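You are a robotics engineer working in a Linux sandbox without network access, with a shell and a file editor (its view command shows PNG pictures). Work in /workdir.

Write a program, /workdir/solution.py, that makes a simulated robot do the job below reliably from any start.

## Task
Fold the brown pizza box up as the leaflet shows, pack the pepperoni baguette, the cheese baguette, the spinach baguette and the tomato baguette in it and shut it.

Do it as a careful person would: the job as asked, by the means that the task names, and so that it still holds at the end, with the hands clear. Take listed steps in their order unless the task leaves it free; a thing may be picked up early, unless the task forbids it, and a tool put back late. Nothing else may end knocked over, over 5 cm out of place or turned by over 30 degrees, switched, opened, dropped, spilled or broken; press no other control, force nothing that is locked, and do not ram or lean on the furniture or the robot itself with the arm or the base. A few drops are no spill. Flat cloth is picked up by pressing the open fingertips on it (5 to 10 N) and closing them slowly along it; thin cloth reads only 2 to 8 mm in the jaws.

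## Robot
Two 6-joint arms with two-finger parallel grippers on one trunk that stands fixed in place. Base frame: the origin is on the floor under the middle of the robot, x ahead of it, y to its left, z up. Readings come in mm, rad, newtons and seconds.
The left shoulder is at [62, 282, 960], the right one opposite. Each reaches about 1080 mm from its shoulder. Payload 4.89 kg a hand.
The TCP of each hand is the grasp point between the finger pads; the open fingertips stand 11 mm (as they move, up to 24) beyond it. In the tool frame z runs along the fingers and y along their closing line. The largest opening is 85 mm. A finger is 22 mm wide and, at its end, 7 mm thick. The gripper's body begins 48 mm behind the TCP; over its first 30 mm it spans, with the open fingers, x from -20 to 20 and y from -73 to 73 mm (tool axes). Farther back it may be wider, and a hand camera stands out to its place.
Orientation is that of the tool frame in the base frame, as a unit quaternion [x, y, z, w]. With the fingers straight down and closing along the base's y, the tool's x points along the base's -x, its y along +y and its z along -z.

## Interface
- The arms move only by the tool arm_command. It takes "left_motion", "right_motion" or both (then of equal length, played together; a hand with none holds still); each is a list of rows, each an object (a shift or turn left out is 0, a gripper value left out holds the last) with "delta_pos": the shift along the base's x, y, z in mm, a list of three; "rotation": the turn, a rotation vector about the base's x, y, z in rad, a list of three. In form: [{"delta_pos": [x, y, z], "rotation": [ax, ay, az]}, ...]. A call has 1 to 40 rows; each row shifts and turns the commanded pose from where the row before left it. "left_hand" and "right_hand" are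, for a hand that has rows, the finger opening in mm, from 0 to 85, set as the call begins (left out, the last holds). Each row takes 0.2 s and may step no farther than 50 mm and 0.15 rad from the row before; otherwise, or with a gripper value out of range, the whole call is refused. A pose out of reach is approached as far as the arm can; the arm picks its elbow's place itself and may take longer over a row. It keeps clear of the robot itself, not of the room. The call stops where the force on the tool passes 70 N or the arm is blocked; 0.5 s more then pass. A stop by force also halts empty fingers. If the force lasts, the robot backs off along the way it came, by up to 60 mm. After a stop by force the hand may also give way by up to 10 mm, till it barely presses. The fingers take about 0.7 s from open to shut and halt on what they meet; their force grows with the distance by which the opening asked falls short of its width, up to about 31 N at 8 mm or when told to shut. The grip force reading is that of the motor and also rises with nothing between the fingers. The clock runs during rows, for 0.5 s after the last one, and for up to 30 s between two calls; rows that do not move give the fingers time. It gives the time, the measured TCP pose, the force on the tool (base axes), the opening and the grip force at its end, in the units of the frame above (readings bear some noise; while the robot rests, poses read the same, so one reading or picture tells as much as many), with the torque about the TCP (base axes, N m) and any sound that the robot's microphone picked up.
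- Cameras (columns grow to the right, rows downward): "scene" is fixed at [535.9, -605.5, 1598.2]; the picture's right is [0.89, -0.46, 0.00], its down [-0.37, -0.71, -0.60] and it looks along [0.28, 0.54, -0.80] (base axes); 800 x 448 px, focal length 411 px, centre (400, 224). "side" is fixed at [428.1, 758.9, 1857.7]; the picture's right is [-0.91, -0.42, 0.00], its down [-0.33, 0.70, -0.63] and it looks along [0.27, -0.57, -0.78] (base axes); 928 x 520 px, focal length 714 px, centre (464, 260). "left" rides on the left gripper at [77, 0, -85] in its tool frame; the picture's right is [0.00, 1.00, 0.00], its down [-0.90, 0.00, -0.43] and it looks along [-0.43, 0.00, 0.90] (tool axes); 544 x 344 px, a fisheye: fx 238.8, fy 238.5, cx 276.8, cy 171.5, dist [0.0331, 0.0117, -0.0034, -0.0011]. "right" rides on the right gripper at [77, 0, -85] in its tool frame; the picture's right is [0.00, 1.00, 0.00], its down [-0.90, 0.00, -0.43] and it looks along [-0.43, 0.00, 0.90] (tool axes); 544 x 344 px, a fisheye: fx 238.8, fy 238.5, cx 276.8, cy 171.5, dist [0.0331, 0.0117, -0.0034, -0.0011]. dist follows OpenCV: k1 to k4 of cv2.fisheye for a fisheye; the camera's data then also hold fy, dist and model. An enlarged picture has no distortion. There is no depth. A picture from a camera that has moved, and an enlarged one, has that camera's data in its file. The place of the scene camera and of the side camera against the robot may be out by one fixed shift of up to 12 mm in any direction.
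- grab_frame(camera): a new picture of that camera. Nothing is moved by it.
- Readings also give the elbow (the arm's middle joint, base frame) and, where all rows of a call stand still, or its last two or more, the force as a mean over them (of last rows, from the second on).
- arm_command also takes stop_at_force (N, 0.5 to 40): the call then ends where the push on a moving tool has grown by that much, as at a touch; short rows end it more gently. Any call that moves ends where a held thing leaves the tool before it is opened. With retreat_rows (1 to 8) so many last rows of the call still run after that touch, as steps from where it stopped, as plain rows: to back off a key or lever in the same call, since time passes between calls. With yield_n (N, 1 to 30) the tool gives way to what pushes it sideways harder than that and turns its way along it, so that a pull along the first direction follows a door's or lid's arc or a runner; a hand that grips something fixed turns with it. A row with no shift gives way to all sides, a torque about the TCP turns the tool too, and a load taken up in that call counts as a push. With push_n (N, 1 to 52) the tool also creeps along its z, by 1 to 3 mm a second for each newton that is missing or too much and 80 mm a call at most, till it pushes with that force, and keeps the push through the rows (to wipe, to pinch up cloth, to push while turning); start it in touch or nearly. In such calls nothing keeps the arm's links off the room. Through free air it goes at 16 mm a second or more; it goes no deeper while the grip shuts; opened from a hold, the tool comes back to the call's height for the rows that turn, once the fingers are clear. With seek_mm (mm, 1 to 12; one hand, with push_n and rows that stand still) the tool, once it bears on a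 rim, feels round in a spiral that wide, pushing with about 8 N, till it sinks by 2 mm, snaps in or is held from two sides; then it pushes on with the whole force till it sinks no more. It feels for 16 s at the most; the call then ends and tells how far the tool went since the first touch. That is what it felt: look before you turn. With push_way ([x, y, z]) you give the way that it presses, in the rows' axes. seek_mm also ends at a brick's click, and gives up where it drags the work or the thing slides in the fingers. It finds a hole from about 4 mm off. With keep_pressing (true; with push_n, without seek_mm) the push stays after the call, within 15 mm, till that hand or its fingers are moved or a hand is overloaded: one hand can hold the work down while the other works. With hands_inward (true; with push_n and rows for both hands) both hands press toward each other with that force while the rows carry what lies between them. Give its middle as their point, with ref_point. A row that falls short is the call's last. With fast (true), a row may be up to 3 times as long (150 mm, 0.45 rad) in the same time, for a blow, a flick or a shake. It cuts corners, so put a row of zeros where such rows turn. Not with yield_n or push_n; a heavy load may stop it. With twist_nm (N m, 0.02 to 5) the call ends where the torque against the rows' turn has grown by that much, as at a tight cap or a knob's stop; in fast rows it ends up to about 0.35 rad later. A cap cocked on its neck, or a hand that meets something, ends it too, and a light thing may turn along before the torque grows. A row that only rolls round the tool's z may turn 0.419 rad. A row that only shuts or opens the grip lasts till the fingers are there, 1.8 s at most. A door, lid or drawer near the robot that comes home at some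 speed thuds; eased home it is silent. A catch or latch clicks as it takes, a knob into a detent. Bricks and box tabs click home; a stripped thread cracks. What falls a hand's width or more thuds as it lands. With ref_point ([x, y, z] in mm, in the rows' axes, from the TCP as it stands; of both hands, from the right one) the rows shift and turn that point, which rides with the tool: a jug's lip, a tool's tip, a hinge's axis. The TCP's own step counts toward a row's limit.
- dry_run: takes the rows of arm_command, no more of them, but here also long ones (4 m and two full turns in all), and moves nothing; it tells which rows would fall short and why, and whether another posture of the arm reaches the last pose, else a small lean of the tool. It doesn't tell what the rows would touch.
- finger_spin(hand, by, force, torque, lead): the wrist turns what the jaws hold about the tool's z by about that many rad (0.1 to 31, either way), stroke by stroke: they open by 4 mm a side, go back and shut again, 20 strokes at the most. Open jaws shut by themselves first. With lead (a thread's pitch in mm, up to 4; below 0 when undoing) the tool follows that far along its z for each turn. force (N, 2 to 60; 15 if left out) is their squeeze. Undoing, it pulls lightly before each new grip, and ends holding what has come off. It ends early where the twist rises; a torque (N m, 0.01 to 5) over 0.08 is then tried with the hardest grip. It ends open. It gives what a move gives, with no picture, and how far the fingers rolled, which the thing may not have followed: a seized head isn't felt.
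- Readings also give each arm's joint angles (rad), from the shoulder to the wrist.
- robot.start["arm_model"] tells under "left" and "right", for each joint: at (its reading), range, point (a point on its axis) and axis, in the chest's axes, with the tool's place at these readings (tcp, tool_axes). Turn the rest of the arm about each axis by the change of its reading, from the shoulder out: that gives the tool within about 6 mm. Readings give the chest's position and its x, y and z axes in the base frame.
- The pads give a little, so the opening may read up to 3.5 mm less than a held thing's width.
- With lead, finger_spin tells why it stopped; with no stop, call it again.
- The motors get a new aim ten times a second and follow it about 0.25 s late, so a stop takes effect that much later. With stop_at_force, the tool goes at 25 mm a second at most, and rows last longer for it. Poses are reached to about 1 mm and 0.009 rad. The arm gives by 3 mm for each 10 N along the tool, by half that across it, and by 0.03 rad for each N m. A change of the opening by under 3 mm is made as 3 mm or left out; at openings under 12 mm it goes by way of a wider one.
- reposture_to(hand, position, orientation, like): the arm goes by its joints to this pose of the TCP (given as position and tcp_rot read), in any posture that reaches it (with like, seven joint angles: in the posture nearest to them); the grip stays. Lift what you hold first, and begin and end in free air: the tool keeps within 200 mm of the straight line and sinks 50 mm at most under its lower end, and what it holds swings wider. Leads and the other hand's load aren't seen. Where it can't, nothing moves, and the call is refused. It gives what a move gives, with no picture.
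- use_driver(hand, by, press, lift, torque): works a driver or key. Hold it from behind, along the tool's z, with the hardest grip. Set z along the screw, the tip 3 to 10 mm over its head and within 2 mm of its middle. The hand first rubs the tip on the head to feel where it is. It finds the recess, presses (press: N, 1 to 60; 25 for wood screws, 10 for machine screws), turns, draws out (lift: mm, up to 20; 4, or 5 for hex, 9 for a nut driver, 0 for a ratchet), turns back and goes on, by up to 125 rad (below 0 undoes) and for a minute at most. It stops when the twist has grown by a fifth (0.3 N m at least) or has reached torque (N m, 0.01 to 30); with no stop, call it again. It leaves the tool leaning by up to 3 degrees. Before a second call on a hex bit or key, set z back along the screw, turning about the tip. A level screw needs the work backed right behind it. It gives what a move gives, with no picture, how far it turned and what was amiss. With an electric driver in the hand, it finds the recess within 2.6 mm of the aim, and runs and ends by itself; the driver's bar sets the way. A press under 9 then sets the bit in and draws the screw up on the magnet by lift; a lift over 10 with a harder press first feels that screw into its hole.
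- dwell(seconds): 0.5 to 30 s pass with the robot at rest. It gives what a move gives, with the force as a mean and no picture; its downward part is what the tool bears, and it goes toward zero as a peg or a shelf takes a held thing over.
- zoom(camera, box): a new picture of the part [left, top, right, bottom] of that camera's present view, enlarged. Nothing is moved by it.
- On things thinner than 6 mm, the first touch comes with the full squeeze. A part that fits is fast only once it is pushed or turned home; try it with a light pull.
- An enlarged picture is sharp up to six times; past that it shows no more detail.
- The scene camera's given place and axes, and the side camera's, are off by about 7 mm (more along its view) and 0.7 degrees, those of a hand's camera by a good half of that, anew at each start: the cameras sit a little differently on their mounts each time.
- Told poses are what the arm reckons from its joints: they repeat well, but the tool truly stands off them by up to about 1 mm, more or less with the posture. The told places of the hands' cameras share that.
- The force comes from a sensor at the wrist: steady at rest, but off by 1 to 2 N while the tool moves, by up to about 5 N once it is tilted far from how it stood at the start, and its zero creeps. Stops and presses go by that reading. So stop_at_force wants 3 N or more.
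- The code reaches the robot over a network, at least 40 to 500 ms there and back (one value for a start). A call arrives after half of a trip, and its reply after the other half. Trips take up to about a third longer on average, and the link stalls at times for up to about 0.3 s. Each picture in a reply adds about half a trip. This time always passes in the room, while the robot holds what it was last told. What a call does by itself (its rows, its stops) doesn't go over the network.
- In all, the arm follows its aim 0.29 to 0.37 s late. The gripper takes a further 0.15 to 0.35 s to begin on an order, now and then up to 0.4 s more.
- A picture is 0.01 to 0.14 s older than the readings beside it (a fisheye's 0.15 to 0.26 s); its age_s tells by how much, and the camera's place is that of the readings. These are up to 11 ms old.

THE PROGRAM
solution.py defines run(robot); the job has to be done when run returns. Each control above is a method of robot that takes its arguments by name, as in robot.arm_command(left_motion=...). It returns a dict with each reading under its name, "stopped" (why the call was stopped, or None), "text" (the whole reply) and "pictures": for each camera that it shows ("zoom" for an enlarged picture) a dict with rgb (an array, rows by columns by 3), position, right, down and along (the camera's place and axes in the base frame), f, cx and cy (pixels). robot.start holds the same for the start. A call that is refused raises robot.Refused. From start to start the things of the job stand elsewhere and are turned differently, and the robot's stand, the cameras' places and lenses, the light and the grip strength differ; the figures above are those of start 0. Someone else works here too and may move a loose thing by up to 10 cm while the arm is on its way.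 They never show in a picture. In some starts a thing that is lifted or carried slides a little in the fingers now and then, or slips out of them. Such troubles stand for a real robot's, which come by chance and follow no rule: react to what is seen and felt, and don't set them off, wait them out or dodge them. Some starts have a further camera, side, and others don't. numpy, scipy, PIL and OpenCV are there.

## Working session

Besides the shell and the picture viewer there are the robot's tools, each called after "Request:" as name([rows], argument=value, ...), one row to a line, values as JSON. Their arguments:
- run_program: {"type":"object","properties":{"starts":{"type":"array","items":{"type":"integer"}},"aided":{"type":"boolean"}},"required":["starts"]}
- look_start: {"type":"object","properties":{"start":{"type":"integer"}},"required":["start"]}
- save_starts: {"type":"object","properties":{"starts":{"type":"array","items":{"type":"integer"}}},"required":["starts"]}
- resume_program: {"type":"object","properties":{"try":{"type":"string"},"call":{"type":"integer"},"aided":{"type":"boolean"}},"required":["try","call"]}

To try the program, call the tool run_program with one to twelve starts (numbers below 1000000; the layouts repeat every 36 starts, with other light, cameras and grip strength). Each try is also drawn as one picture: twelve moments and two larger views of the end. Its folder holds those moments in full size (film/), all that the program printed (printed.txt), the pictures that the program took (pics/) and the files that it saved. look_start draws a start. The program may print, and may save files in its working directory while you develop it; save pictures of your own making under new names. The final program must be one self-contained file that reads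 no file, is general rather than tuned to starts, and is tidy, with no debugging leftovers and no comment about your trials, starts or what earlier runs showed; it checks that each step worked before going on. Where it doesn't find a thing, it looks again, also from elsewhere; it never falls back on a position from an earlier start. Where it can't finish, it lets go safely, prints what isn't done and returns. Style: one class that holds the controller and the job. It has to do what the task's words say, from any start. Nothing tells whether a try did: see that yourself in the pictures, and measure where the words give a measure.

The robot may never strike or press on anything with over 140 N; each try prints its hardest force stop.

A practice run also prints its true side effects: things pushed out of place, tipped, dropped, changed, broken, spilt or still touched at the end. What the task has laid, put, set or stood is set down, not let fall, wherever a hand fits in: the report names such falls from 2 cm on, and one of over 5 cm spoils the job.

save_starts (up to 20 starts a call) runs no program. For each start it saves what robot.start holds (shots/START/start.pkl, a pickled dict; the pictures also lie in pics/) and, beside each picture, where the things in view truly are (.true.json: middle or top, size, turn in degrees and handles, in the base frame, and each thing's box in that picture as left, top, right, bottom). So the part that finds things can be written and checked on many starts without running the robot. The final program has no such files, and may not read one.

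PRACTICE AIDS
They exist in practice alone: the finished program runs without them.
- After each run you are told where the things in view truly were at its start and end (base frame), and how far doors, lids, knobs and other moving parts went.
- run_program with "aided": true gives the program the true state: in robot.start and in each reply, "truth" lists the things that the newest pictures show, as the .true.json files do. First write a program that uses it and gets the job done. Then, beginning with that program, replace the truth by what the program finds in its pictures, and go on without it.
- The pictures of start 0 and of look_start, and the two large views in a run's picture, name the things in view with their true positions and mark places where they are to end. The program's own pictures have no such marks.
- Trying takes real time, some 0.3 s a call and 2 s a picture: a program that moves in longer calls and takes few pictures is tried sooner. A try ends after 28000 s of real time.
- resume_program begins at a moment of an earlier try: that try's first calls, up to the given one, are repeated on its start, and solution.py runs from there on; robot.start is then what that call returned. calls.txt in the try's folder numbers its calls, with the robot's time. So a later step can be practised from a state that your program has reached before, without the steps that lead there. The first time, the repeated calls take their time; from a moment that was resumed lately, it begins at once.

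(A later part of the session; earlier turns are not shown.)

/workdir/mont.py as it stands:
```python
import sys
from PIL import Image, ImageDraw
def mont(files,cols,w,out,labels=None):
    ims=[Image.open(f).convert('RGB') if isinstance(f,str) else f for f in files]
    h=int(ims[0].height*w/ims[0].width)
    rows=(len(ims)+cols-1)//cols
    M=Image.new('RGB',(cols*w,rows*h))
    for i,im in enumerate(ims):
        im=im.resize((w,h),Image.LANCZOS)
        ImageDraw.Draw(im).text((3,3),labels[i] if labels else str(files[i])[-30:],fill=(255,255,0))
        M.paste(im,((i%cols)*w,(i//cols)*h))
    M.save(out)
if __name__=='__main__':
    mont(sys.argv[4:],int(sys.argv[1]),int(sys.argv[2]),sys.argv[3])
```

View /workdir/v/a.png

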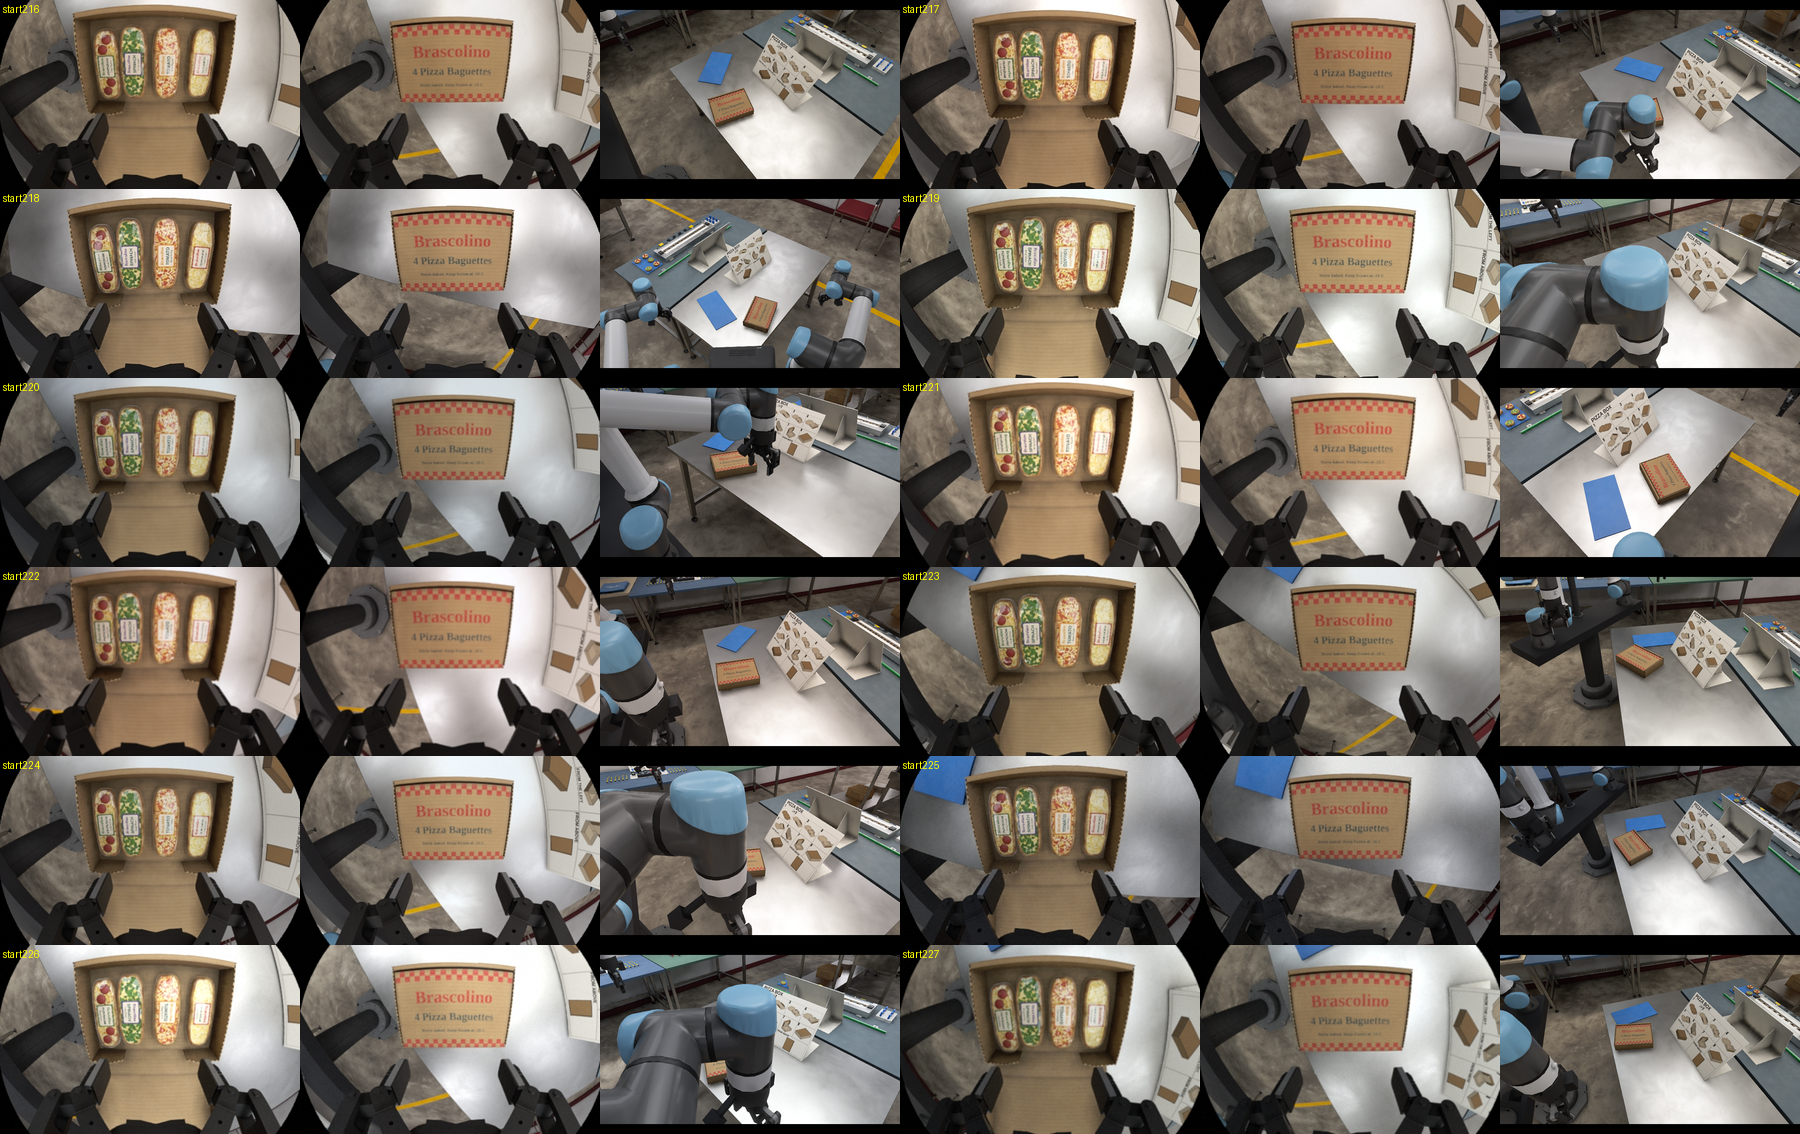

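```bash
cd /workdir && cat endcheck.py && ls runs | tail -30
```

```text
"""endcheck.py run: last look into the open box, last look at the shut box, end frame"""
import sys,glob,os
from mont import mont
fs=[];lb=[]
for d in sorted(glob.glob(f'runs/{sys.argv[1]}*'),key=lambda d:int(d.split('start')[1])):
    p=sorted(glob.glob(d+'/pics/*.png')); k=max(i for i,f in enumerate(p) if f.endswith('right.png'))
    while p[k].endswith('right.png'): k-=1
    fs+=[p[k],p[-1],sorted(glob.glob(d+'/film/*.png'))[-1]]; lb+=[d.split('_')[1],'','']
mont(fs,6,300,'v/a.png',lb)
094_start41
094_start47
094_start48
094_start52
095_start24
095_start33
096_start120
096_start121
096_start122
096_start123
096_start124
096_start125
096_start126
096_start127
096_start128
096_start129
096_start130
096_start131
097_start216
097_start217
097_start218
097_start219
097_start220
097_start221
097_start222
097_start223
097_start224
097_start225
097_start226
097_start227
```

Request:
run_program(starts=[348,349,350,351,352,353,354,355,356,357,358,359])

```text
start 348: the program ran to its end; ended at 1122 s after 424 calls; force stops 0; side effects: none; picture: runs/098_start348/film.png
truly, at the start (base frame, mm): brown pizza box middle [751.0, -117.0, 741.0], turned -176.0 degrees; pepperoni baguette middle [733.0, 378.0, 757.0], turned -156.0 degrees; brown pizza box inside top [751.0, -119.0, 743.0], turned -176.0 degrees; cheese baguette middle [764.0, 304.0, 757.0], turned -161.0 degrees; spinach baguette middle [794.0, 230.0, 757.0], turned -157.0 degrees; tomato baguette middle [824.0, 156.0, 757.0], turned -159.0 degrees; brown pizza box right side middle [605.0, -127.0, 741.0], turned to 0.0 degrees (shut 90.0, open 0.0); brown pizza box right back ear middle [613.0, -239.0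, 741.0], turned to 0.0 degrees (shut 90.0, open 0.0); brown pizza box right front ear middle [598.0, -14.0, 741.0], turned to -0.0 degrees (shut 90.0, open 0.0); baguette board middle [779.0, 267.0, 744.0], turned -158.0 degrees; brown pizza box back wall middle [758.0, -230.0, 741.0], turned to -0.0 degrees (shut 90.0, open 0.0); brown pizza box right lid wing middle [631.0, -350.0, 741.0], turned to 0.0 degrees (shut 90.0, open 0.0); brown pizza box front wall middle [743.0, -4.0, 741.0], turned to -0.0 degrees (shut 90.0, open 0.0); brown pizza box wall top middle [741.0, 26.0, 741.0], turned to -0.0 degrees (shut 90.0, open 0.0); brown pizza box lid middle [765.0, -338.0, 741.0], turned to 0.0 degrees (shut 90.0, open 0.0); brown pizza box inner wall middle [739.0, 55.0, 741.0], turned to -0.0 degrees (shut 90.0, open 0.0)
truly, at the end (base frame, mm): brown pizza box middle [727.0, -93.0, 741.0], turned 163.0 degrees; pepperoni baguette middle [649.0, -68.0, 752.0], turned -111.0 degrees; brown pizza box inside top [727.0, -94.0, 743.0], turned 163.0 degrees; cheese baguette middle [809.0, -120.0, 752.0], turned -108.0 degrees; spinach baguette middle [692.0, -85.0, 752.0], turned -109.0 degrees; tomato baguette middle [751.0, -102.0, 752.0], turned -108.0 degrees
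truly, parts that move: brown pizza box right side turns from 90 (shut) to 0 (open) degrees: 0 at the start, 0 to 146.1 on the way, 89.8 at the end; brown pizza box right back ear turns from 90 (shut) to 0 (open) degrees: 0 at the start, -27.5 to 148.8 on the way, 89.5 at the end; brown pizza box right front ear turns from 90 (shut) to 0 (open) degrees: -0 at the start, -27.6 to 133.3 on the way, 89.6 at the end; brown pizza box back wall turns from 90 (shut) to 0 (open) degrees: -0 at the start, -0 to 90.5 on the way, 87.6 at the end; brown pizza box right lid wing turns from 90 (shut) to 0 (open) degrees: 0 at the start, -0.1 to 153.3 on the way, 90.4 at the end; brown pizza box front wall turns from 90 (shut) to 0 (open) degrees: -0 at the start, -0 to 90.5 on the way, 89.5 at the end; brown pizza box wall top turns from 90 (shut) to 0 (open) degrees: -0 at the start, -0 to 98.5 on the way, 80.8 at the end; brown pizza box lid turns from 90 (shut) to 0 (open) degrees: 0 at the start, 0 to 93.1 on the way, 93.1 at the end
The box is folded, packed and shut.

start 349: the program ran to its end; ended at 1140 s after 426 calls; force stops 0; side effects: none; picture: runs/098_start349/film.png
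truly, at the start (base frame, mm): brown pizza box middle [781.0, -129.0, 741.0], turned 180.0 degrees; pepperoni baguette middle [793.0, 208.0, 757.0], turned -95.0 degrees; brown pizza box inside top [781.0, -131.0, 743.0], turned 180.0 degrees; cheese baguette middle [872.0, 198.0, 757.0], turned -100.0 degrees; spinach baguette middle [952.0, 188.0, 757.0], turned -96.0 degrees; tomato baguette middle [1031.0, 178.0, 757.0], turned -98.0 degrees; brown pizza box right side middle [635.0, -128.0, 741.0], turned to 0.0 degrees (shut 90.0, open 0.0); brown pizza box right back ear middle [635.0, -241.0, 741.0], turned to 0.0 degrees (shut 90.0, open 0.0); brown pizza box right front ear middle [637.0, -15.0, 741.0], turned to -0.0 degrees (shut 90.0, open 0.0); brown pizza box right lid wing middle [644.0, -353.0, 741.0], turned to 0.0 degrees (shut 90.0, open 0.0); brown pizza box back wall middle [780.0, -242.0, 741.0], turned to -0.0 degrees (shut 90.0, open 0.0); brown pizza box front wall middle [782.0, -16.0, 741.0], turned to -0.0 degrees (shut 90.0, open 0.0); brown pizza box wall top middle [782.0, 14.0, 741.0], turned to -0.0 degrees (shut 90.0, open 0.0); brown pizza box lid middle [779.0, -350.0, 741.0], turned to 0.0 degrees (shut 90.0, open 0.0); brown pizza box inner wall middle [783.0, 43.0, 741.0], turned to -0.0 degrees (shut 90.0, open 0.0)
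truly, at the end (base frame, mm): brown pizza box middle [736.0, -80.0, 741.0], turned 159.0 degrees; pepperoni baguette middle [660.0, -53.0, 752.0], turned -112.0 degrees; brown pizza box inside top [735.0, -82.0, 743.0], turned 159.0 degrees; cheese baguette middle [807.0, -114.0, 752.0], turned -109.0 degrees; spinach baguette middle [703.0, -68.0, 752.0], turned -111.0 degrees; tomato baguette middle [754.0, -94.0, 752.0], turned -118.0 degrees
truly, parts that move: brown pizza box right side turns from 90 (shut) to 0 (open) degrees: 0 at the start, 0 to 144.2 on the way, 89.9 at the end; brown pizza box right back ear turns from 90 (shut) to 0 (open) degrees: 0 at the start, -22.3 to 147.6 on the way, 89.5 at the end; brown pizza box right front ear turns from 90 (shut) to 0 (open) degrees: -0 at the start, -22.3 to 135 on the way, 89.6 at the end; brown pizza box right lid wing turns from 90 (shut) to 0 (open) degrees: 0 at the start, 0 to 151.4 on the way, 89.3 at the end; brown pizza box back wall turns from 90 (shut) to 0 (open) degrees: -0 at the start, -0 to 90.5 on the way, 87.6 at the end; brown pizza box front wall turns from 90 (shut) to 0 (open) degrees: -0 at the start, -0 to 90.5 on the way, 89.5 at the end; brown pizza box wall top turns from 90 (shut) to 0 (open) degrees: -0 at the start, -0 to 98.6 on the way, 81.1 at the end; brown pizza box lid turns from 90 (shut) to 0 (open) degrees: 0 at the start, 0 to 92.9 on the way, 92.9 at the end
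The box is folded, packed and shut.

start 350: the program ran to its end; ended at 1178 s after 452 calls; force stops 0; side effects: none; picture: runs/098_start350/film.png
truly, at the start (base frame, mm): brown pizza box middle [720.0, -238.0, 741.0], turned -172.0 degrees; pepperoni baguette middle [715.0, 233.0, 757.0], turned -82.0 degrees; brown pizza box inside top [721.0, -239.0, 743.0], turned -172.0 degrees; cheese baguette middle [794.0, 241.0, 757.0], turned -87.0 degrees; spinach baguette middle [874.0, 249.0, 757.0], turned -83.0 degrees; tomato baguette middle [954.0, 257.0, 757.0], turned -85.0 degrees; brown pizza box right front ear middle [561.0, -145.0, 741.0], turned to -0.0 degrees (shut 90.0, open 0.0); brown pizza box right side middle [576.0, -257.0, 741.0], turned to 0.0 degrees (shut 90.0, open 0.0); brown pizza box front wall middle [706.0, -125.0, 741.0], turned to -0.0 degrees (shut 90.0, open 0.0); brown pizza box wall top middle [702.0, -96.0, 741.0], turned to -0.0 degrees (shut 90.0, open 0.0); brown pizza box inner wall middle [698.0, -67.0, 741.0], turned to -0.0 degrees (shut 90.0, open 0.0); brown pizza box right back ear middle [591.0, -368.0, 741.0], turned to 0.0 degrees (shut 90.0, open 0.0); brown pizza box back wall middle [735.0, -350.0, 741.0], turned to -0.0 degrees (shut 90.0, open 0.0); brown pizza box left front ear middle [850.0, -107.0, 741.0], turned to -0.0 degrees (shut 90.0, open 0.0); brown pizza box left side middle [865.0, -218.0, 741.0], turned to 0.0 degrees (shut 90.0, open 0.0); baguette board middle [834.0, 245.0, 744.0], turned -84.0 degrees
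truly, at the end (base frame, mm): brown pizza box middle [675.0, -143.0, 741.0], turned 166.0 degrees; pepperoni baguette middle [591.0, -129.0, 752.0], turned -105.0 degrees; brown pizza box inside top [674.0, -145.0, 743.0], turned 166.0 degrees; spinach baguette middle [636.0, -139.0, 752.0], turned -104.0 degrees; tomato baguette middle [696.0, -152.0, 752.0], turned -105.0 degrees
truly, parts that move: brown pizza box right front ear turns from 90 (shut) to 0 (open) degrees: -0 at the start, -27.9 to 135.5 on the way, 89.6 at the end; brown pizza box right side turns from 90 (shut) to 0 (open) degrees: 0 at the start, 0 to 146.7 on the way, 89.9 at the end; brown pizza box front wall turns from 90 (shut) to 0 (open) degrees: -0 at the start, -0 to 90.5 on the way, 89.5 at the end; brown pizza box wall top turns from 90 (shut) to 0 (open) degrees: -0 at the start, -0 to 98.5 on the way, 80.8 at the end; brown pizza box inner wall turns from 90 (shut) to 0 (open) degrees: -0 at the start, -1 to 109.2 on the way, 98.4 at the end; brown pizza box right back ear turns from 90 (shut) to 0 (open) degrees: 0 at the start, -27.9 to 148.4 on the way, 89.5 at the end; brown pizza box back wall turns from 90 (shut) to 0 (open) degrees: -0 at the start, -0 to 90.5 on the way, 87.7 at the end; brown pizza box left front ear turns from 90 (shut) to 0 (open) degrees: -0 at the start, -24.4 to 132.5 on the way, 89.6 at the end
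The box is folded, packed and shut.

start 351: the program ran to its end; ended at 1148 s after 456 calls; force stops 0; side effects: none; picture: runs/098_start351/film.png
truly, at the start (base frame, mm): brown pizza box middle [818.0, -234.0, 741.0], turned -167.0 degrees; pepperoni baguette middle [643.0, 242.0, 757.0], turned -178.0 degrees; brown pizza box inside top [818.0, -236.0, 743.0], turned -167.0 degrees; cheese baguette middle [643.0, 162.0, 757.0], turned 177.0 degrees; spinach baguette middle [643.0, 82.0, 757.0], turned -179.0 degrees; tomato baguette middle [642.0, 2.0, 757.0], turned 179.0 degrees; brown pizza box right back ear middle [701.0, -376.0, 741.0], turned to 0.0 degrees (shut 90.0, open 0.0); baguette board middle [643.0, 122.0, 744.0], turned 180.0 degrees; brown pizza box right lid wing middle [736.0, -483.0, 741.0], turned to 0.0 degrees (shut 90.0, open 0.0); brown pizza box right side middle [676.0, -266.0, 741.0], turned to 0.0 degrees (shut 90.0, open 0.0); brown pizza box back wall middle [843.0, -345.0, 741.0], turned to -0.0 degrees (shut 90.0, open 0.0); brown pizza box lid middle [867.0, -450.0, 741.0], turned to -0.0 degrees (shut 90.0, open 0.0); brown pizza box right front ear middle [651.0, -157.0, 741.0], turned to -0.0 degrees (shut 90.0, open 0.0); brown pizza box lid flap middle [889.0, -551.0, 741.0], turned to 0.0 degrees (shut 90.0, open 0.0); brown pizza box front wall middle [793.0, -124.0, 741.0], turned to -0.0 degrees (shut 90.0, open 0.0); brown pizza box left back ear middle [985.0, -312.0, 741.0], turned to 0.0 degrees (shut 90.0, open 0.0)
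truly, at the end (base frame, mm): brown pizza box middle [696.0, -140.0, 741.0], turned 178.0 degrees; pepperoni baguette middle [613.0, -142.0, 752.0], turned -92.0 degrees; brown pizza box inside top [696.0, -141.0, 743.0], turned 178.0 degrees; cheese baguette middle [779.0, -143.0, 752.0], turned 89.0 degrees; spinach baguette middle [660.0, -141.0, 752.0], turned -91.0 degrees; tomato baguette middle [722.0, -141.0, 752.0], turned -93.0 degrees
truly, parts that move: brown pizza box right back ear turns from 90 (shut) to 0 (open) degrees: 0 at the start, -27.9 to 151.6 on the way, 89.5 at the end; brown pizza box right lid wing turns from 90 (shut) to 0 (open) degrees: 0 at the start, -0.1 to 150.9 on the way, 89.3 at the end; brown pizza box right side turns from 90 (shut) to 0 (open) degrees: 0 at the start, 0 to 146.4 on the way, 89.8 at the end; brown pizza box back wall turns from 90 (shut) to 0 (open) degrees: -0 at the start, -0.2 to 90.5 on the way, 87.6 at the end; brown pizza box lid turns from 90 (shut) to 0 (open) degrees: -0 at the start, -0 to 92.7 on the way, 92.7 at the end; brown pizza box right front ear turns from 90 (shut) to 0 (open) degrees: -0 at the start, -27.9 to 136.4 on the way, 89.6 at the end; brown pizza box lid flap turns from 90 (shut) to 0 (open) degrees: 0 at the start, -12.6 to 102.7 on the way, 87.1 at the end; brown pizza box front wall turns from 90 (shut) to 0 (open) degrees: -0 at the start, -0 to 90.6 on the way, 89.5 at the end
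The box is folded, packed and shut.

start 352: the program ran to its end; ended at 1146 s after 443 calls; force stops 0; side effects: none; picture: runs/098_start352/film.png
truly, at the start (base frame, mm): brown pizza box middle [737.0, -159.0, 741.0], turned 178.0 degrees; pepperoni baguette middle [948.0, 113.0, 757.0], turned 85.0 degrees; brown pizza box inside top [737.0, -161.0, 743.0], turned 178.0 degrees; cheese baguette middle [869.0, 123.0, 757.0], turned 80.0 degrees; spinach baguette middle [790.0, 133.0, 757.0], turned 84.0 degrees; tomato baguette middle [710.0, 143.0, 757.0], turned 82.0 degrees; brown pizza box right back ear middle [588.0, -267.0, 741.0], turned to 0.0 degrees (shut 90.0, open 0.0); brown pizza box right side middle [592.0, -155.0, 741.0], turned to 0.0 degrees (shut 90.0, open 0.0); brown pizza box back wall middle [734.0, -272.0, 741.0], turned to -0.0 degrees (shut 90.0, open 0.0); brown pizza box right lid wing middle [596.0, -380.0, 741.0], turned to 0.0 degrees (shut 90.0, open 0.0); brown pizza box lid middle [731.0, -380.0, 741.0], turned to 0.0 degrees (shut 90.0, open 0.0); brown pizza box right front ear middle [595.0, -42.0, 741.0], turned to -0.0 degrees (shut 90.0, open 0.0); brown pizza box front wall middle [741.0, -46.0, 741.0], turned to -0.0 degrees (shut 90.0, open 0.0); brown pizza box wall top middle [741.0, -16.0, 741.0], turned to -0.0 degrees (shut 90.0, open 0.0); brown pizza box left back ear middle [879.0, -276.0, 741.0], turned to 0.0 degrees (shut 90.0, open 0.0); brown pizza box left side middle [883.0, -163.0, 741.0], turned to 0.0 degrees (shut 90.0, open 0.0)
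truly, at the end (base frame, mm): brown pizza box middle [693.0, -111.0, 741.0], turned 151.0 degrees; pepperoni baguette middle [617.0, -69.0, 752.0], turned 61.0 degrees; brown pizza box inside top [692.0, -112.0, 743.0], turned 151.0 degrees; cheese baguette middle [764.0, -152.0, 752.0], turned 62.0 degrees; spinach baguette middle [655.0, -95.0, 752.0], turned 62.0 degrees; tomato baguette middle [710.0, -124.0, 752.0], turned 62.0 degrees
truly, parts that move: brown pizza box right back ear turns from 90 (shut) to 0 (open) degrees: 0 at the start, -27.8 to 149.2 on the way, 89.5 at the end; brown pizza box right side turns from 90 (shut) to 0 (open) degrees: 0 at the start, 0 to 146.2 on the way, 90.1 at the end; brown pizza box back wall turns from 90 (shut) to 0 (open) degrees: -0 at the start, -0 to 90.5 on the way, 87.6 at the end; brown pizza box right lid wing turns from 90 (shut) to 0 (open) degrees: 0 at the start, 0 to 152.8 on the way, 90.1 at the end; brown pizza box lid turns from 90 (shut) to 0 (open) degrees: 0 at the start, 0 to 92.8 on the way, 92.8 at the end; brown pizza box right front ear turns from 90 (shut) to 0 (open) degrees: -0 at the start, -27.9 to 135.3 on the way, 89.6 at the end; brown pizza box front wall turns from 90 (shut) to 0 (open) degrees: -0 at the start, -0 to 93.6 on the way, 89.5 at the end; brown pizza box wall top turns from 90 (shut) to 0 (open) degrees: -0 at the start, -0 to 98.7 on the way, 80.7 at the end
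The box is folded, packed and shut.

start 353: the program ran to its end; ended at 1138 s after 472 calls; force stops 0; side effects: none; picture: runs/098_start353/film.png
truly, at the start (base frame, mm): brown pizza box middle [757.0, -249.0, 741.0], turned 180.0 degrees; pepperoni baguette middle [731.0, 335.0, 757.0], turned -159.0 degrees; brown pizza box inside top [757.0, -251.0, 743.0], turned 180.0 degrees; cheese baguette middle [757.0, 259.0, 757.0], turned -164.0 degrees; spinach baguette middle [783.0, 183.0, 757.0], turned -160.0 degrees; tomato baguette middle [809.0, 108.0, 757.0], turned -162.0 degrees; brown pizza box right back ear middle [611.0, -361.0, 741.0], turned to 0.0 degrees (shut 90.0, open 0.0); brown pizza box right side middle [612.0, -248.0, 741.0], turned to 0.0 degrees (shut 90.0, open 0.0); brown pizza box back wall middle [756.0, -362.0, 741.0], turned to -0.0 degrees (shut 90.0, open 0.0); brown pizza box right lid wing middle [621.0, -473.0, 741.0], turned to 0.0 degrees (shut 90.0, open 0.0); brown pizza box lid middle [756.0, -470.0, 741.0], turned to 0.0 degrees (shut 90.0, open 0.0); brown pizza box right front ear middle [613.0, -136.0, 741.0], turned to -0.0 degrees (shut 90.0, open 0.0); brown pizza box front wall middle [758.0, -136.0, 741.0], turned to -0.0 degrees (shut 90.0, open 0.0); brown pizza box wall top middle [758.0, -106.0, 741.0], turned to -0.0 degrees (shut 90.0, open 0.0); brown pizza box left back ear middle [902.0, -363.0, 741.0], turned to 0.0 degrees (shut 90.0, open 0.0); brown pizza box left side middle [903.0, -250.0, 741.0], turned to 0.0 degrees (shut 90.0, open 0.0)
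truly, at the end (base frame, mm): brown pizza box middle [689.0, -132.0, 741.0], turned 151.0 degrees; pepperoni baguette middle [609.0, -97.0, 752.0], turned -118.0 degrees; brown pizza box inside top [688.0, -133.0, 743.0], turned 151.0 degrees; cheese baguette middle [761.0, -176.0, 752.0], turned -118.0 degrees; spinach baguette middle [652.0, -115.0, 752.0], turned -119.0 degrees; tomato baguette middle [706.0, -146.0, 752.0], turned -119.0 degrees
truly, parts that move: brown pizza box right back ear turns from 90 (shut) to 0 (open) degrees: 0 at the start, -26.7 to 150.3 on the way, 89.5 at the end; brown pizza box right side turns from 90 (shut) to 0 (open) degrees: 0 at the start, 0 to 145.8 on the way, 89.8 at the end; brown pizza box back wall turns from 90 (shut) to 0 (open) degrees: -0 at the start, -0 to 90.5 on the way, 87.7 at the end; brown pizza box right lid wing turns from 90 (shut) to 0 (open) degrees: 0 at the start, 0 to 154.2 on the way, 91.3 at the end; brown pizza box lid turns from 90 (shut) to 0 (open) degrees: 0 at the start, 0 to 93.1 on the way, 93.1 at the end; brown pizza box right front ear turns from 90 (shut) to 0 (open) degrees: -0 at the start, -26.8 to 134.1 on the way, 89.6 at the end; brown pizza box front wall turns from 90 (shut) to 0 (open) degrees: -0 at the start, -0 to 90.6 on the way, 89.5 at the end; brown pizza box wall top turns from 90 (shut) to 0 (open) degrees: -0 at the start, -0 to 98.5 on the way, 81 at the end
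The box is folded, packed and shut.

start 354: the program ran to its end; ended at 1027 s after 449 calls; force stops 0; side effects: none; picture: runs/098_start354/film.png
truly, at the start (base frame, mm): brown pizza box middle [774.0, -168.0, 741.0], turned -166.0 degrees; pepperoni baguette middle [659.0, 104.0, 757.0], turned -75.0 degrees; brown pizza box inside top [774.0, -170.0, 743.0], turned -166.0 degrees; cheese baguette middle [737.0, 122.0, 757.0], turned -80.0 degrees; spinach baguette middle [815.0, 140.0, 757.0], turned -76.0 degrees; tomato baguette middle [893.0, 157.0, 757.0], turned -78.0 degrees; brown pizza box right back ear middle [661.0, -313.0, 741.0], turned to 0.0 degrees (shut 90.0, open 0.0); brown pizza box right side middle [632.0, -204.0, 741.0], turned to 0.0 degrees (shut 90.0, open 0.0); brown pizza box back wall middle [802.0, -278.0, 741.0], turned to -0.0 degrees (shut 90.0, open 0.0); brown pizza box right lid wing middle [699.0, -419.0, 741.0], turned to 0.0 degrees (shut 90.0, open 0.0); brown pizza box lid middle [829.0, -382.0, 741.0], turned to 0.0 degrees (shut 90.0, open 0.0); brown pizza box right front ear middle [605.0, -95.0, 741.0], turned to -0.0 degrees (shut 90.0, open 0.0); brown pizza box front wall middle [745.0, -58.0, 741.0], turned to -0.0 degrees (shut 90.0, open 0.0); baguette board middle [776.0, 131.0, 744.0], turned -77.0 degrees; brown pizza box wall top middle [738.0, -29.0, 741.0], turned to -0.0 degrees (shut 90.0, open 0.0); brown pizza box inner wall middle [731.0, -1.0, 741.0], turned to -0.0 degrees (shut 90.0, open 0.0)
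truly, at the end (base frame, mm): brown pizza box middle [725.0, -127.0, 741.0], turned -166.0 degrees; pepperoni baguette middle [640.0, -153.0, 752.0], turned -82.0 degrees; brown pizza box inside top [726.0, -129.0, 743.0], turned -166.0 degrees; cheese baguette middle [806.0, -110.0, 752.0], turned -76.0 degrees; spinach baguette middle [686.0, -142.0, 752.0], turned -79.0 degrees; tomato baguette middle [746.0, -124.0, 752.0], turned -76.0 degrees
truly, parts that move: brown pizza box right back ear turns from 90 (shut) to 0 (open) degrees: 0 at the start, -27.7 to 149.7 on the way, 89.5 at the end; brown pizza box right side turns from 90 (shut) to 0 (open) degrees: 0 at the start, 0 to 146.2 on the way, 90 at the end; brown pizza box back wall turns from 90 (shut) to 0 (open) degrees: -0 at the start, -0.1 to 90.5 on the way, 87.6 at the end; brown pizza box right lid wing turns from 90 (shut) to 0 (open) degrees: 0 at the start, 0 to 152.5 on the way, 88.7 at the end; brown pizza box lid turns from 90 (shut) to 0 (open) degrees: 0 at the start, 0 to 93 on the way, 93 at the end; brown pizza box right front ear turns from 90 (shut) to 0 (open) degrees: -0 at the start, -27.7 to 136.6 on the way, 89.6 at the end; brown pizza box front wall turns from 90 (shut) to 0 (open) degrees: -0 at the start, -0 to 90.5 on the way, 89.5 at the end; brown pizza box wall top turns from 90 (shut) to 0 (open) degrees: -0 at the start, -0 to 98.6 on the way, 81.5 at the end
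The box is folded, packed and shut.

start 355: the program ran to its end; ended at 1036 s after 447 calls; force stops 0; side effects: none; picture: runs/098_start355/film.png
truly, at the start (base frame, mm): brown pizza box middle [793.0, -255.0, 741.0], turned 148.0 degrees; pepperoni baguette middle [919.0, 56.0, 757.0], turned 41.0 degrees; brown pizza box inside top [792.0, -257.0, 743.0], turned 148.0 degrees; cheese baguette middle [869.0, 118.0, 757.0], turned 36.0 degrees; spinach baguette middle [818.0, 180.0, 757.0], turned 40.0 degrees; tomato baguette middle [768.0, 242.0, 757.0], turned 38.0 degrees; brown pizza box back wall middle [732.0, -351.0, 741.0], turned to -0.0 degrees (shut 90.0, open 0.0); brown pizza box right back ear middle [610.0, -272.0, 741.0], turned to 0.0 degrees (shut 90.0, open 0.0); brown pizza box right side middle [670.0, -177.0, 741.0], turned to 0.0 degrees (shut 90.0, open 0.0); brown pizza box lid middle [674.0, -442.0, 741.0], turned to 0.0 degrees (shut 90.0, open 0.0); brown pizza box right lid wing middle [558.0, -372.0, 741.0], turned to 0.0 degrees (shut 90.0, open 0.0); brown pizza box front wall middle [854.0, -160.0, 741.0], turned to -0.0 degrees (shut 90.0, open 0.0); brown pizza box right front ear middle [731.0, -82.0, 741.0], turned to -0.0 degrees (shut 90.0, open 0.0); brown pizza box wall top middle [870.0, -134.0, 741.0], turned to -0.0 degrees (shut 90.0, open 0.0); brown pizza box left back ear middle [855.0, -428.0, 741.0], turned to 0.0 degrees (shut 90.0, open 0.0); brown pizza box left side middle [916.0, -333.0, 741.0], turned to 0.0 degrees (shut 90.0, open 0.0)
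truly, at the end (base frame, mm): brown pizza box middle [693.0, -134.0, 741.0], turned 160.0 degrees; pepperoni baguette middle [614.0, -110.0, 752.0], turned -112.0 degrees; brown pizza box inside top [693.0, -136.0, 743.0], turned 160.0 degrees; cheese baguette middle [774.0, -166.0, 752.0], turned 70.0 degrees; spinach baguette middle [658.0, -124.0, 752.0], turned 69.0 degrees; tomato baguette middle [716.0, -146.0, 752.0], turned 69.0 degrees
truly, parts that move: brown pizza box back wall turns from 90 (shut) to 0 (open) degrees: -0 at the start, -0 to 90.5 on the way, 87.6 at the end; brown pizza box right back ear turns from 90 (shut) to 0 (open) degrees: 0 at the start, -27.9 to 151.1 on the way, 89.5 at the end; brown pizza box right side turns from 90 (shut) to 0 (open) degrees: 0 at the start, 0 to 146.7 on the way, 89.4 at the end; brown pizza box lid turns from 90 (shut) to 0 (open) degrees: 0 at the start, 0 to 93.1 on the way, 93.1 at the end; brown pizza box right lid wing turns from 90 (shut) to 0 (open) degrees: 0 at the start, 0 to 149.8 on the way, 88.5 at the end; brown pizza box front wall turns from 90 (shut) to 0 (open) degrees: -0 at the start, -0 to 90.5 on the way, 89.5 at the end; brown pizza box right front ear turns from 90 (shut) to 0 (open) degrees: -0 at the start, -27.9 to 136.5 on the way, 89.6 at the end; brown pizza box wall top turns from 90 (shut) to 0 (open) degrees: -0 at the start, -0 to 98.5 on the way, 80.7 at the end
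The box is folded, packed and shut.

start 356: the program ran to its end; ended at 1249 s after 486 calls; force stops 0; side effects: none; picture: runs/098_start356/film.png
truly, at the start (base frame, mm): brown pizza box middle [794.0, -263.0, 741.0], turned 180.0 degrees; pepperoni baguette middle [813.0, 28.0, 757.0], turned -21.0 degrees; brown pizza box inside top [794.0, -265.0, 743.0], turned 180.0 degrees; cheese baguette middle [845.0, 101.0, 757.0], turned -26.0 degrees; spinach baguette middle [877.0, 175.0, 757.0], turned -22.0 degrees; tomato baguette middle [909.0, 248.0, 757.0], turned -24.0 degrees; brown pizza box right side middle [648.0, -263.0, 741.0], turned to 0.0 degrees (shut 90.0, open 0.0); brown pizza box right back ear middle [648.0, -375.0, 741.0], turned to 0.0 degrees (shut 90.0, open 0.0); brown pizza box right front ear middle [649.0, -150.0, 741.0], turned to -0.0 degrees (shut 90.0, open 0.0); brown pizza box right lid wing middle [657.0, -487.0, 741.0], turned to 0.0 degrees (shut 90.0, open 0.0); brown pizza box back wall middle [793.0, -377.0, 741.0], turned to -0.0 degrees (shut 90.0, open 0.0); baguette board middle [861.0, 138.0, 744.0], turned -23.0 degrees; brown pizza box front wall middle [794.0, -150.0, 741.0], turned to -0.0 degrees (shut 90.0, open 0.0); brown pizza box wall top middle [794.0, -120.0, 741.0], turned to -0.0 degrees (shut 90.0, open 0.0); brown pizza box inner wall middle [795.0, -91.0, 741.0], turned to -0.0 degrees (shut 90.0, open 0.0); brown pizza box lid middle [793.0, -485.0, 741.0], turned to 0.0 degrees (shut 90.0, open 0.0)
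truly, at the end (base frame, mm): brown pizza box middle [769.0, -143.0, 741.0], turned 171.0 degrees; pepperoni baguette middle [685.0, -131.0, 752.0], turned -97.0 degrees; brown pizza box inside top [769.0, -144.0, 743.0], turned 171.0 degrees; cheese baguette middle [849.0, -158.0, 752.0], turned -104.0 degrees; spinach baguette middle [730.0, -138.0, 752.0], turned -96.0 degrees; tomato baguette middle [791.0, -146.0, 752.0], turned -99.0 degrees
truly, parts that move: brown pizza box right side turns from 90 (shut) to 0 (open) degrees: 0 at the start, 0 to 147.8 on the way, 90 at the end; brown pizza box right back ear turns from 90 (shut) to 0 (open) degrees: 0 at the start, -32.3 to 150 on the way, 89.5 at the end; brown pizza box right front ear turns from 90 (shut) to 0 (open) degrees: -0 at the start, -32.3 to 135.4 on the way, 89.6 at the end; brown pizza box right lid wing turns from 90 (shut) to 0 (open) degrees: 0 at the start, 0 to 151.7 on the way, 89.7 at the end; brown pizza box back wall turns from 90 (shut) to 0 (open) degrees: -0 at the start, -0.2 to 90.5 on the way, 87.6 at the end; brown pizza box front wall turns from 90 (shut) to 0 (open) degrees: -0 at the start, -0 to 90.5 on the way, 89.5 at the end; brown pizza box wall top turns from 90 (shut) to 0 (open) degrees: -0 at the start, -0 to 98.5 on the way, 81.4 at the end; brown pizza box inner wall turns from 90 (shut) to 0 (open) degrees: -0 at the start, -1 to 109.4 on the way, 97.7 at the end
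The box is folded, packed and shut.

start 357: the program ran to its end; ended at 1010 s after 438 calls; force stops 0; side effects: none; picture: runs/098_start357/film.png
truly, at the start (base frame, mm): brown pizza box middle [700.0, -184.0, 741.0], turned -160.0 degrees; pepperoni baguette middle [740.0, 93.0, 757.0], turned 24.0 degrees; brown pizza box inside top [700.0, -186.0, 743.0], turned -160.0 degrees; cheese baguette middle [711.0, 167.0, 757.0], turned 19.0 degrees; spinach baguette middle [681.0, 241.0, 757.0], turned 23.0 degrees; tomato baguette middle [651.0, 316.0, 757.0], turned 21.0 degrees; brown pizza box right back ear middle [603.0, -341.0, 741.0], turned to 0.0 degrees (shut 90.0, open 0.0); brown pizza box right side middle [563.0, -235.0, 741.0], turned to 0.0 degrees (shut 90.0, open 0.0); brown pizza box back wall middle [739.0, -291.0, 741.0], turned to -0.0 degrees (shut 90.0, open 0.0); brown pizza box right lid wing middle [651.0, -442.0, 741.0], turned to 0.0 degrees (shut 90.0, open 0.0); brown pizza box right front ear middle [524.0, -130.0, 741.0], turned to -0.0 degrees (shut 90.0, open 0.0); brown pizza box lid middle [777.0, -392.0, 741.0], turned to 0.0 degrees (shut 90.0, open 0.0); baguette board middle [696.0, 204.0, 744.0], turned 22.0 degrees; brown pizza box front wall middle [660.0, -78.0, 741.0], turned to -0.0 degrees (shut 90.0, open 0.0); brown pizza box wall top middle [650.0, -50.0, 741.0], turned to -0.0 degrees (shut 90.0, open 0.0); brown pizza box left back ear middle [875.0, -239.0, 741.0], turned to 0.0 degrees (shut 90.0, open 0.0)
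truly, at the end (base frame, mm): brown pizza box middle [701.0, -111.0, 741.0], turned 151.0 degrees; pepperoni baguette middle [624.0, -75.0, 752.0], turned 62.0 degrees; brown pizza box inside top [700.0, -113.0, 743.0], turned 151.0 degrees; cheese baguette middle [774.0, -154.0, 752.0], turned 61.0 degrees; tomato baguette middle [720.0, -125.0, 752.0], turned 61.0 degrees
truly, parts that move: brown pizza box right back ear turns from 90 (shut) to 0 (open) degrees: 0 at the start, -27.9 to 148 on the way, 89.5 at the end; brown pizza box right side turns from 90 (shut) to 0 (open) degrees: 0 at the start, 0 to 146.7 on the way, 90.3 at the end; brown pizza box back wall turns from 90 (shut) to 0 (open) degrees: -0 at the start, -0.3 to 90.5 on the way, 87.6 at the end; brown pizza box right lid wing turns from 90 (shut) to 0 (open) degrees: 0 at the start, 0 to 151.8 on the way, 89.6 at the end; brown pizza box right front ear turns from 90 (shut) to 0 (open) degrees: -0 at the start, -27.9 to 134.8 on the way, 89.6 at the end; brown pizza box lid turns from 90 (shut) to 0 (open) degrees: 0 at the start, 0 to 93.1 on the way, 93.1 at the end; brown pizza box front wall turns from 90 (shut) to 0 (open) degrees: -0 at the start, -0 to 90.6 on the way, 89.5 at the end; brown pizza box wall top turns from 90 (shut) to 0 (open) degrees: -0 at the start, -0 to 98.6 on the way, 80.7 at the end
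The box is folded, packed and shut.

start 358: the program ran to its end; ended at 1071 s after 443 calls; force stops 0; side effects: none; picture: runs/098_start358/film.png
truly, at the start (base frame, mm): brown pizza box middle [806.0, -251.0, 741.0], turned 179.0 degrees; pepperoni baguette middle [1076.0, 172.0, 757.0], turned 113.0 degrees; brown pizza box inside top [806.0, -253.0, 743.0], turned 179.0 degrees; cheese baguette middle [1002.0, 143.0, 757.0], turned 108.0 degrees; spinach baguette middle [927.0, 115.0, 757.0], turned 112.0 degrees; tomato baguette middle [852.0, 87.0, 757.0], turned 110.0 degrees; brown pizza box right side middle [661.0, -249.0, 741.0], turned to 0.0 degrees (shut 90.0, open 0.0); brown pizza box right back ear middle [659.0, -361.0, 741.0], turned to 0.0 degrees (shut 90.0, open 0.0); brown pizza box right front ear middle [663.0, -136.0, 741.0], turned to -0.0 degrees (shut 90.0, open 0.0); brown pizza box right lid wing middle [667.0, -474.0, 741.0], turned to 0.0 degrees (shut 90.0, open 0.0); brown pizza box back wall middle [804.0, -364.0, 741.0], turned to -0.0 degrees (shut 90.0, open 0.0); brown pizza box front wall middle [808.0, -138.0, 741.0], turned to -0.0 degrees (shut 90.0, open 0.0); brown pizza box wall top middle [809.0, -108.0, 741.0], turned to -0.0 degrees (shut 90.0, open 0.0); brown pizza box lid middle [803.0, -472.0, 741.0], turned to 0.0 degrees (shut 90.0, open 0.0); brown pizza box inner wall middle [809.0, -79.0, 741.0], turned to -0.0 degrees (shut 90.0, open 0.0)
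truly, at the end (base frame, mm): brown pizza box middle [735.0, -80.0, 741.0], turned 159.0 degrees; pepperoni baguette middle [654.0, -58.0, 752.0], turned 68.0 degrees; brown pizza box inside top [734.0, -81.0, 743.0], turned 159.0 degrees; cheese baguette middle [814.0, -115.0, 752.0], turned 68.0 degrees; spinach baguette middle [700.0, -69.0, 752.0], turned 67.0 degrees; tomato baguette middle [757.0, -91.0, 752.0], turned 69.0 degrees
truly, parts that move: brown pizza box right side turns from 90 (shut) to 0 (open) degrees: 0 at the start, 0 to 145.5 on the way, 89.8 at the end; brown pizza box right back ear turns from 90 (shut) to 0 (open) degrees: 0 at the start, -25.6 to 148.8 on the way, 89.5 at the end; brown pizza box right front ear turns from 90 (shut) to 0 (open) degrees: -0 at the start, -25.7 to 135.1 on the way, 89.6 at the end; brown pizza box right lid wing turns from 90 (shut) to 0 (open) degrees: 0 at the start, 0 to 154 on the way, 91.5 at the end; brown pizza box back wall turns from 90 (shut) to 0 (open) degrees: -0 at the start, -0.1 to 90.5 on the way, 87.7 at the end; brown pizza box front wall turns from 90 (shut) to 0 (open) degrees: -0 at the start, -0 to 90.6 on the way, 89.5 at the end; brown pizza box wall top turns from 90 (shut) to 0 (open) degrees: -0 at the start, -0 to 98.5 on the way, 81.7 at the end; brown pizza box lid turns from 90 (shut) to 0 (open) degrees: 0 at the start, 0 to 93.1 on the way, 93.1 at the end
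The box is folded, packed and shut.

start 359: the program ran to its end; ended at 985 s after 426 calls; force stops 0; side effects: none; picture: runs/098_start359/film.png
truly, at the start (base frame, mm): brown pizza box middle [766.0, -232.0, 741.0], turned -168.0 degrees; pepperoni baguette middle [731.0, 140.0, 757.0], turned -99.0 degrees; brown pizza box inside top [766.0, -234.0, 743.0], turned -168.0 degrees; cheese baguette middle [809.0, 124.0, 757.0], turned -104.0 degrees; spinach baguette middle [887.0, 108.0, 757.0], turned -100.0 degrees; tomato baguette middle [966.0, 92.0, 757.0], turned -102.0 degrees; brown pizza box right side middle [623.0, -262.0, 741.0], turned to 0.0 degrees (shut 90.0, open 0.0); brown pizza box right back ear middle [646.0, -372.0, 741.0], turned to 0.0 degrees (shut 90.0, open 0.0); baguette board middle [848.0, 116.0, 744.0], turned -101.0 degrees; brown pizza box right front ear middle [600.0, -152.0, 741.0], turned to -0.0 degrees (shut 90.0, open 0.0); brown pizza box right lid wing middle [680.0, -480.0, 741.0], turned to 0.0 degrees (shut 90.0, open 0.0); brown pizza box back wall middle [789.0, -343.0, 741.0], turned to -0.0 degrees (shut 90.0, open 0.0); brown pizza box front wall middle [742.0, -121.0, 741.0], turned to -0.0 degrees (shut 90.0, open 0.0); brown pizza box inner wall middle [730.0, -64.0, 741.0], turned to -0.0 degrees (shut 90.0, open 0.0); brown pizza box lid middle [811.0, -449.0, 741.0], turned to 0.0 degrees (shut 90.0, open 0.0); brown pizza box wall top middle [736.0, -92.0, 741.0], turned to -0.0 degrees (shut 90.0, open 0.0)
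truly, at the end (base frame, mm): brown pizza box middle [725.0, -111.0, 741.0], turned 179.0 degrees; pepperoni baguette middle [638.0, -115.0, 752.0], turned -89.0 degrees; brown pizza box inside top [725.0, -113.0, 743.0], turned 179.0 degrees; cheese baguette middle [804.0, -119.0, 752.0], turned -90.0 degrees; spinach baguette middle [685.0, -115.0, 752.0], turned -88.0 degrees; tomato baguette middle [747.0, -113.0, 752.0], turned -91.0 degrees
truly, parts that move: brown pizza box right side turns from 90 (shut) to 0 (open) degrees: 0 at the start, 0 to 144.1 on the way, 89.4 at the end; brown pizza box right back ear turns from 90 (shut) to 0 (open) degrees: 0 at the start, -21.9 to 147.6 on the way, 89.5 at the end; brown pizza box right front ear turns from 90 (shut) to 0 (open) degrees: -0 at the start, -21.9 to 134 on the way, 89.6 at the end; brown pizza box right lid wing turns from 90 (shut) to 0 (open) degrees: 0 at the start, -0.2 to 152.4 on the way, 88 at the end; brown pizza box back wall turns from 90 (shut) to 0 (open) degrees: -0 at the start, -0 to 90.5 on the way, 87.6 at the end; brown pizza box front wall turns from 90 (shut) to 0 (open) degrees: -0 at the start, -0 to 90.5 on the way, 89.5 at the end; brown pizza box inner wall turns from 90 (shut) to 0 (open) degrees: -0 at the start, -1 to 109 on the way, 98.3 at the end; brown pizza box lid turns from 90 (shut) to 0 (open) degrees: 0 at the start, 0 to 93.1 on the way, 93.1 at the end
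The box is folded, packed and shut.
```

```bash
cd /workdir && python endcheck.py 098 && ls runs/098_start350 && for s in 096_start127 097_start223 097_start227 098_start356 098_start353 098_start348; do echo $s $(wc -l < runs/$s/calls.txt) $(ls runs/$s/pics/*.png | wc -l); done; head -20 runs/098_start356/calls.txt | cut -c1-200
```

```text
calls.txt
film
film.png
pics
printed.txt
solution.py
096_start127 477 95
097_start223 518 91
097_start227 491 98
098_start356 486 97
098_start353 472 95
098_start348 424 87
1 2.2 s arm_command
2 2.5 s grab_frame
3 3.0 s grab_frame
4 5.5 s arm_command
5 5.8 s grab_frame
6 6.2 s grab_frame
7 12.3 s arm_command
8 12.6 s grab_frame
9 13.0 s grab_frame
10 15.1 s arm_command
11 15.4 s grab_frame
12 15.8 s grab_frame
13 19.5 s arm_command
14 24.3 s arm_command
15 24.6 s grab_frame
16 28.8 s arm_command
17 29.1 s grab_frame
18 33.3 s arm_command
19 33.6 s grab_frame
20 38.2 s arm_command
```

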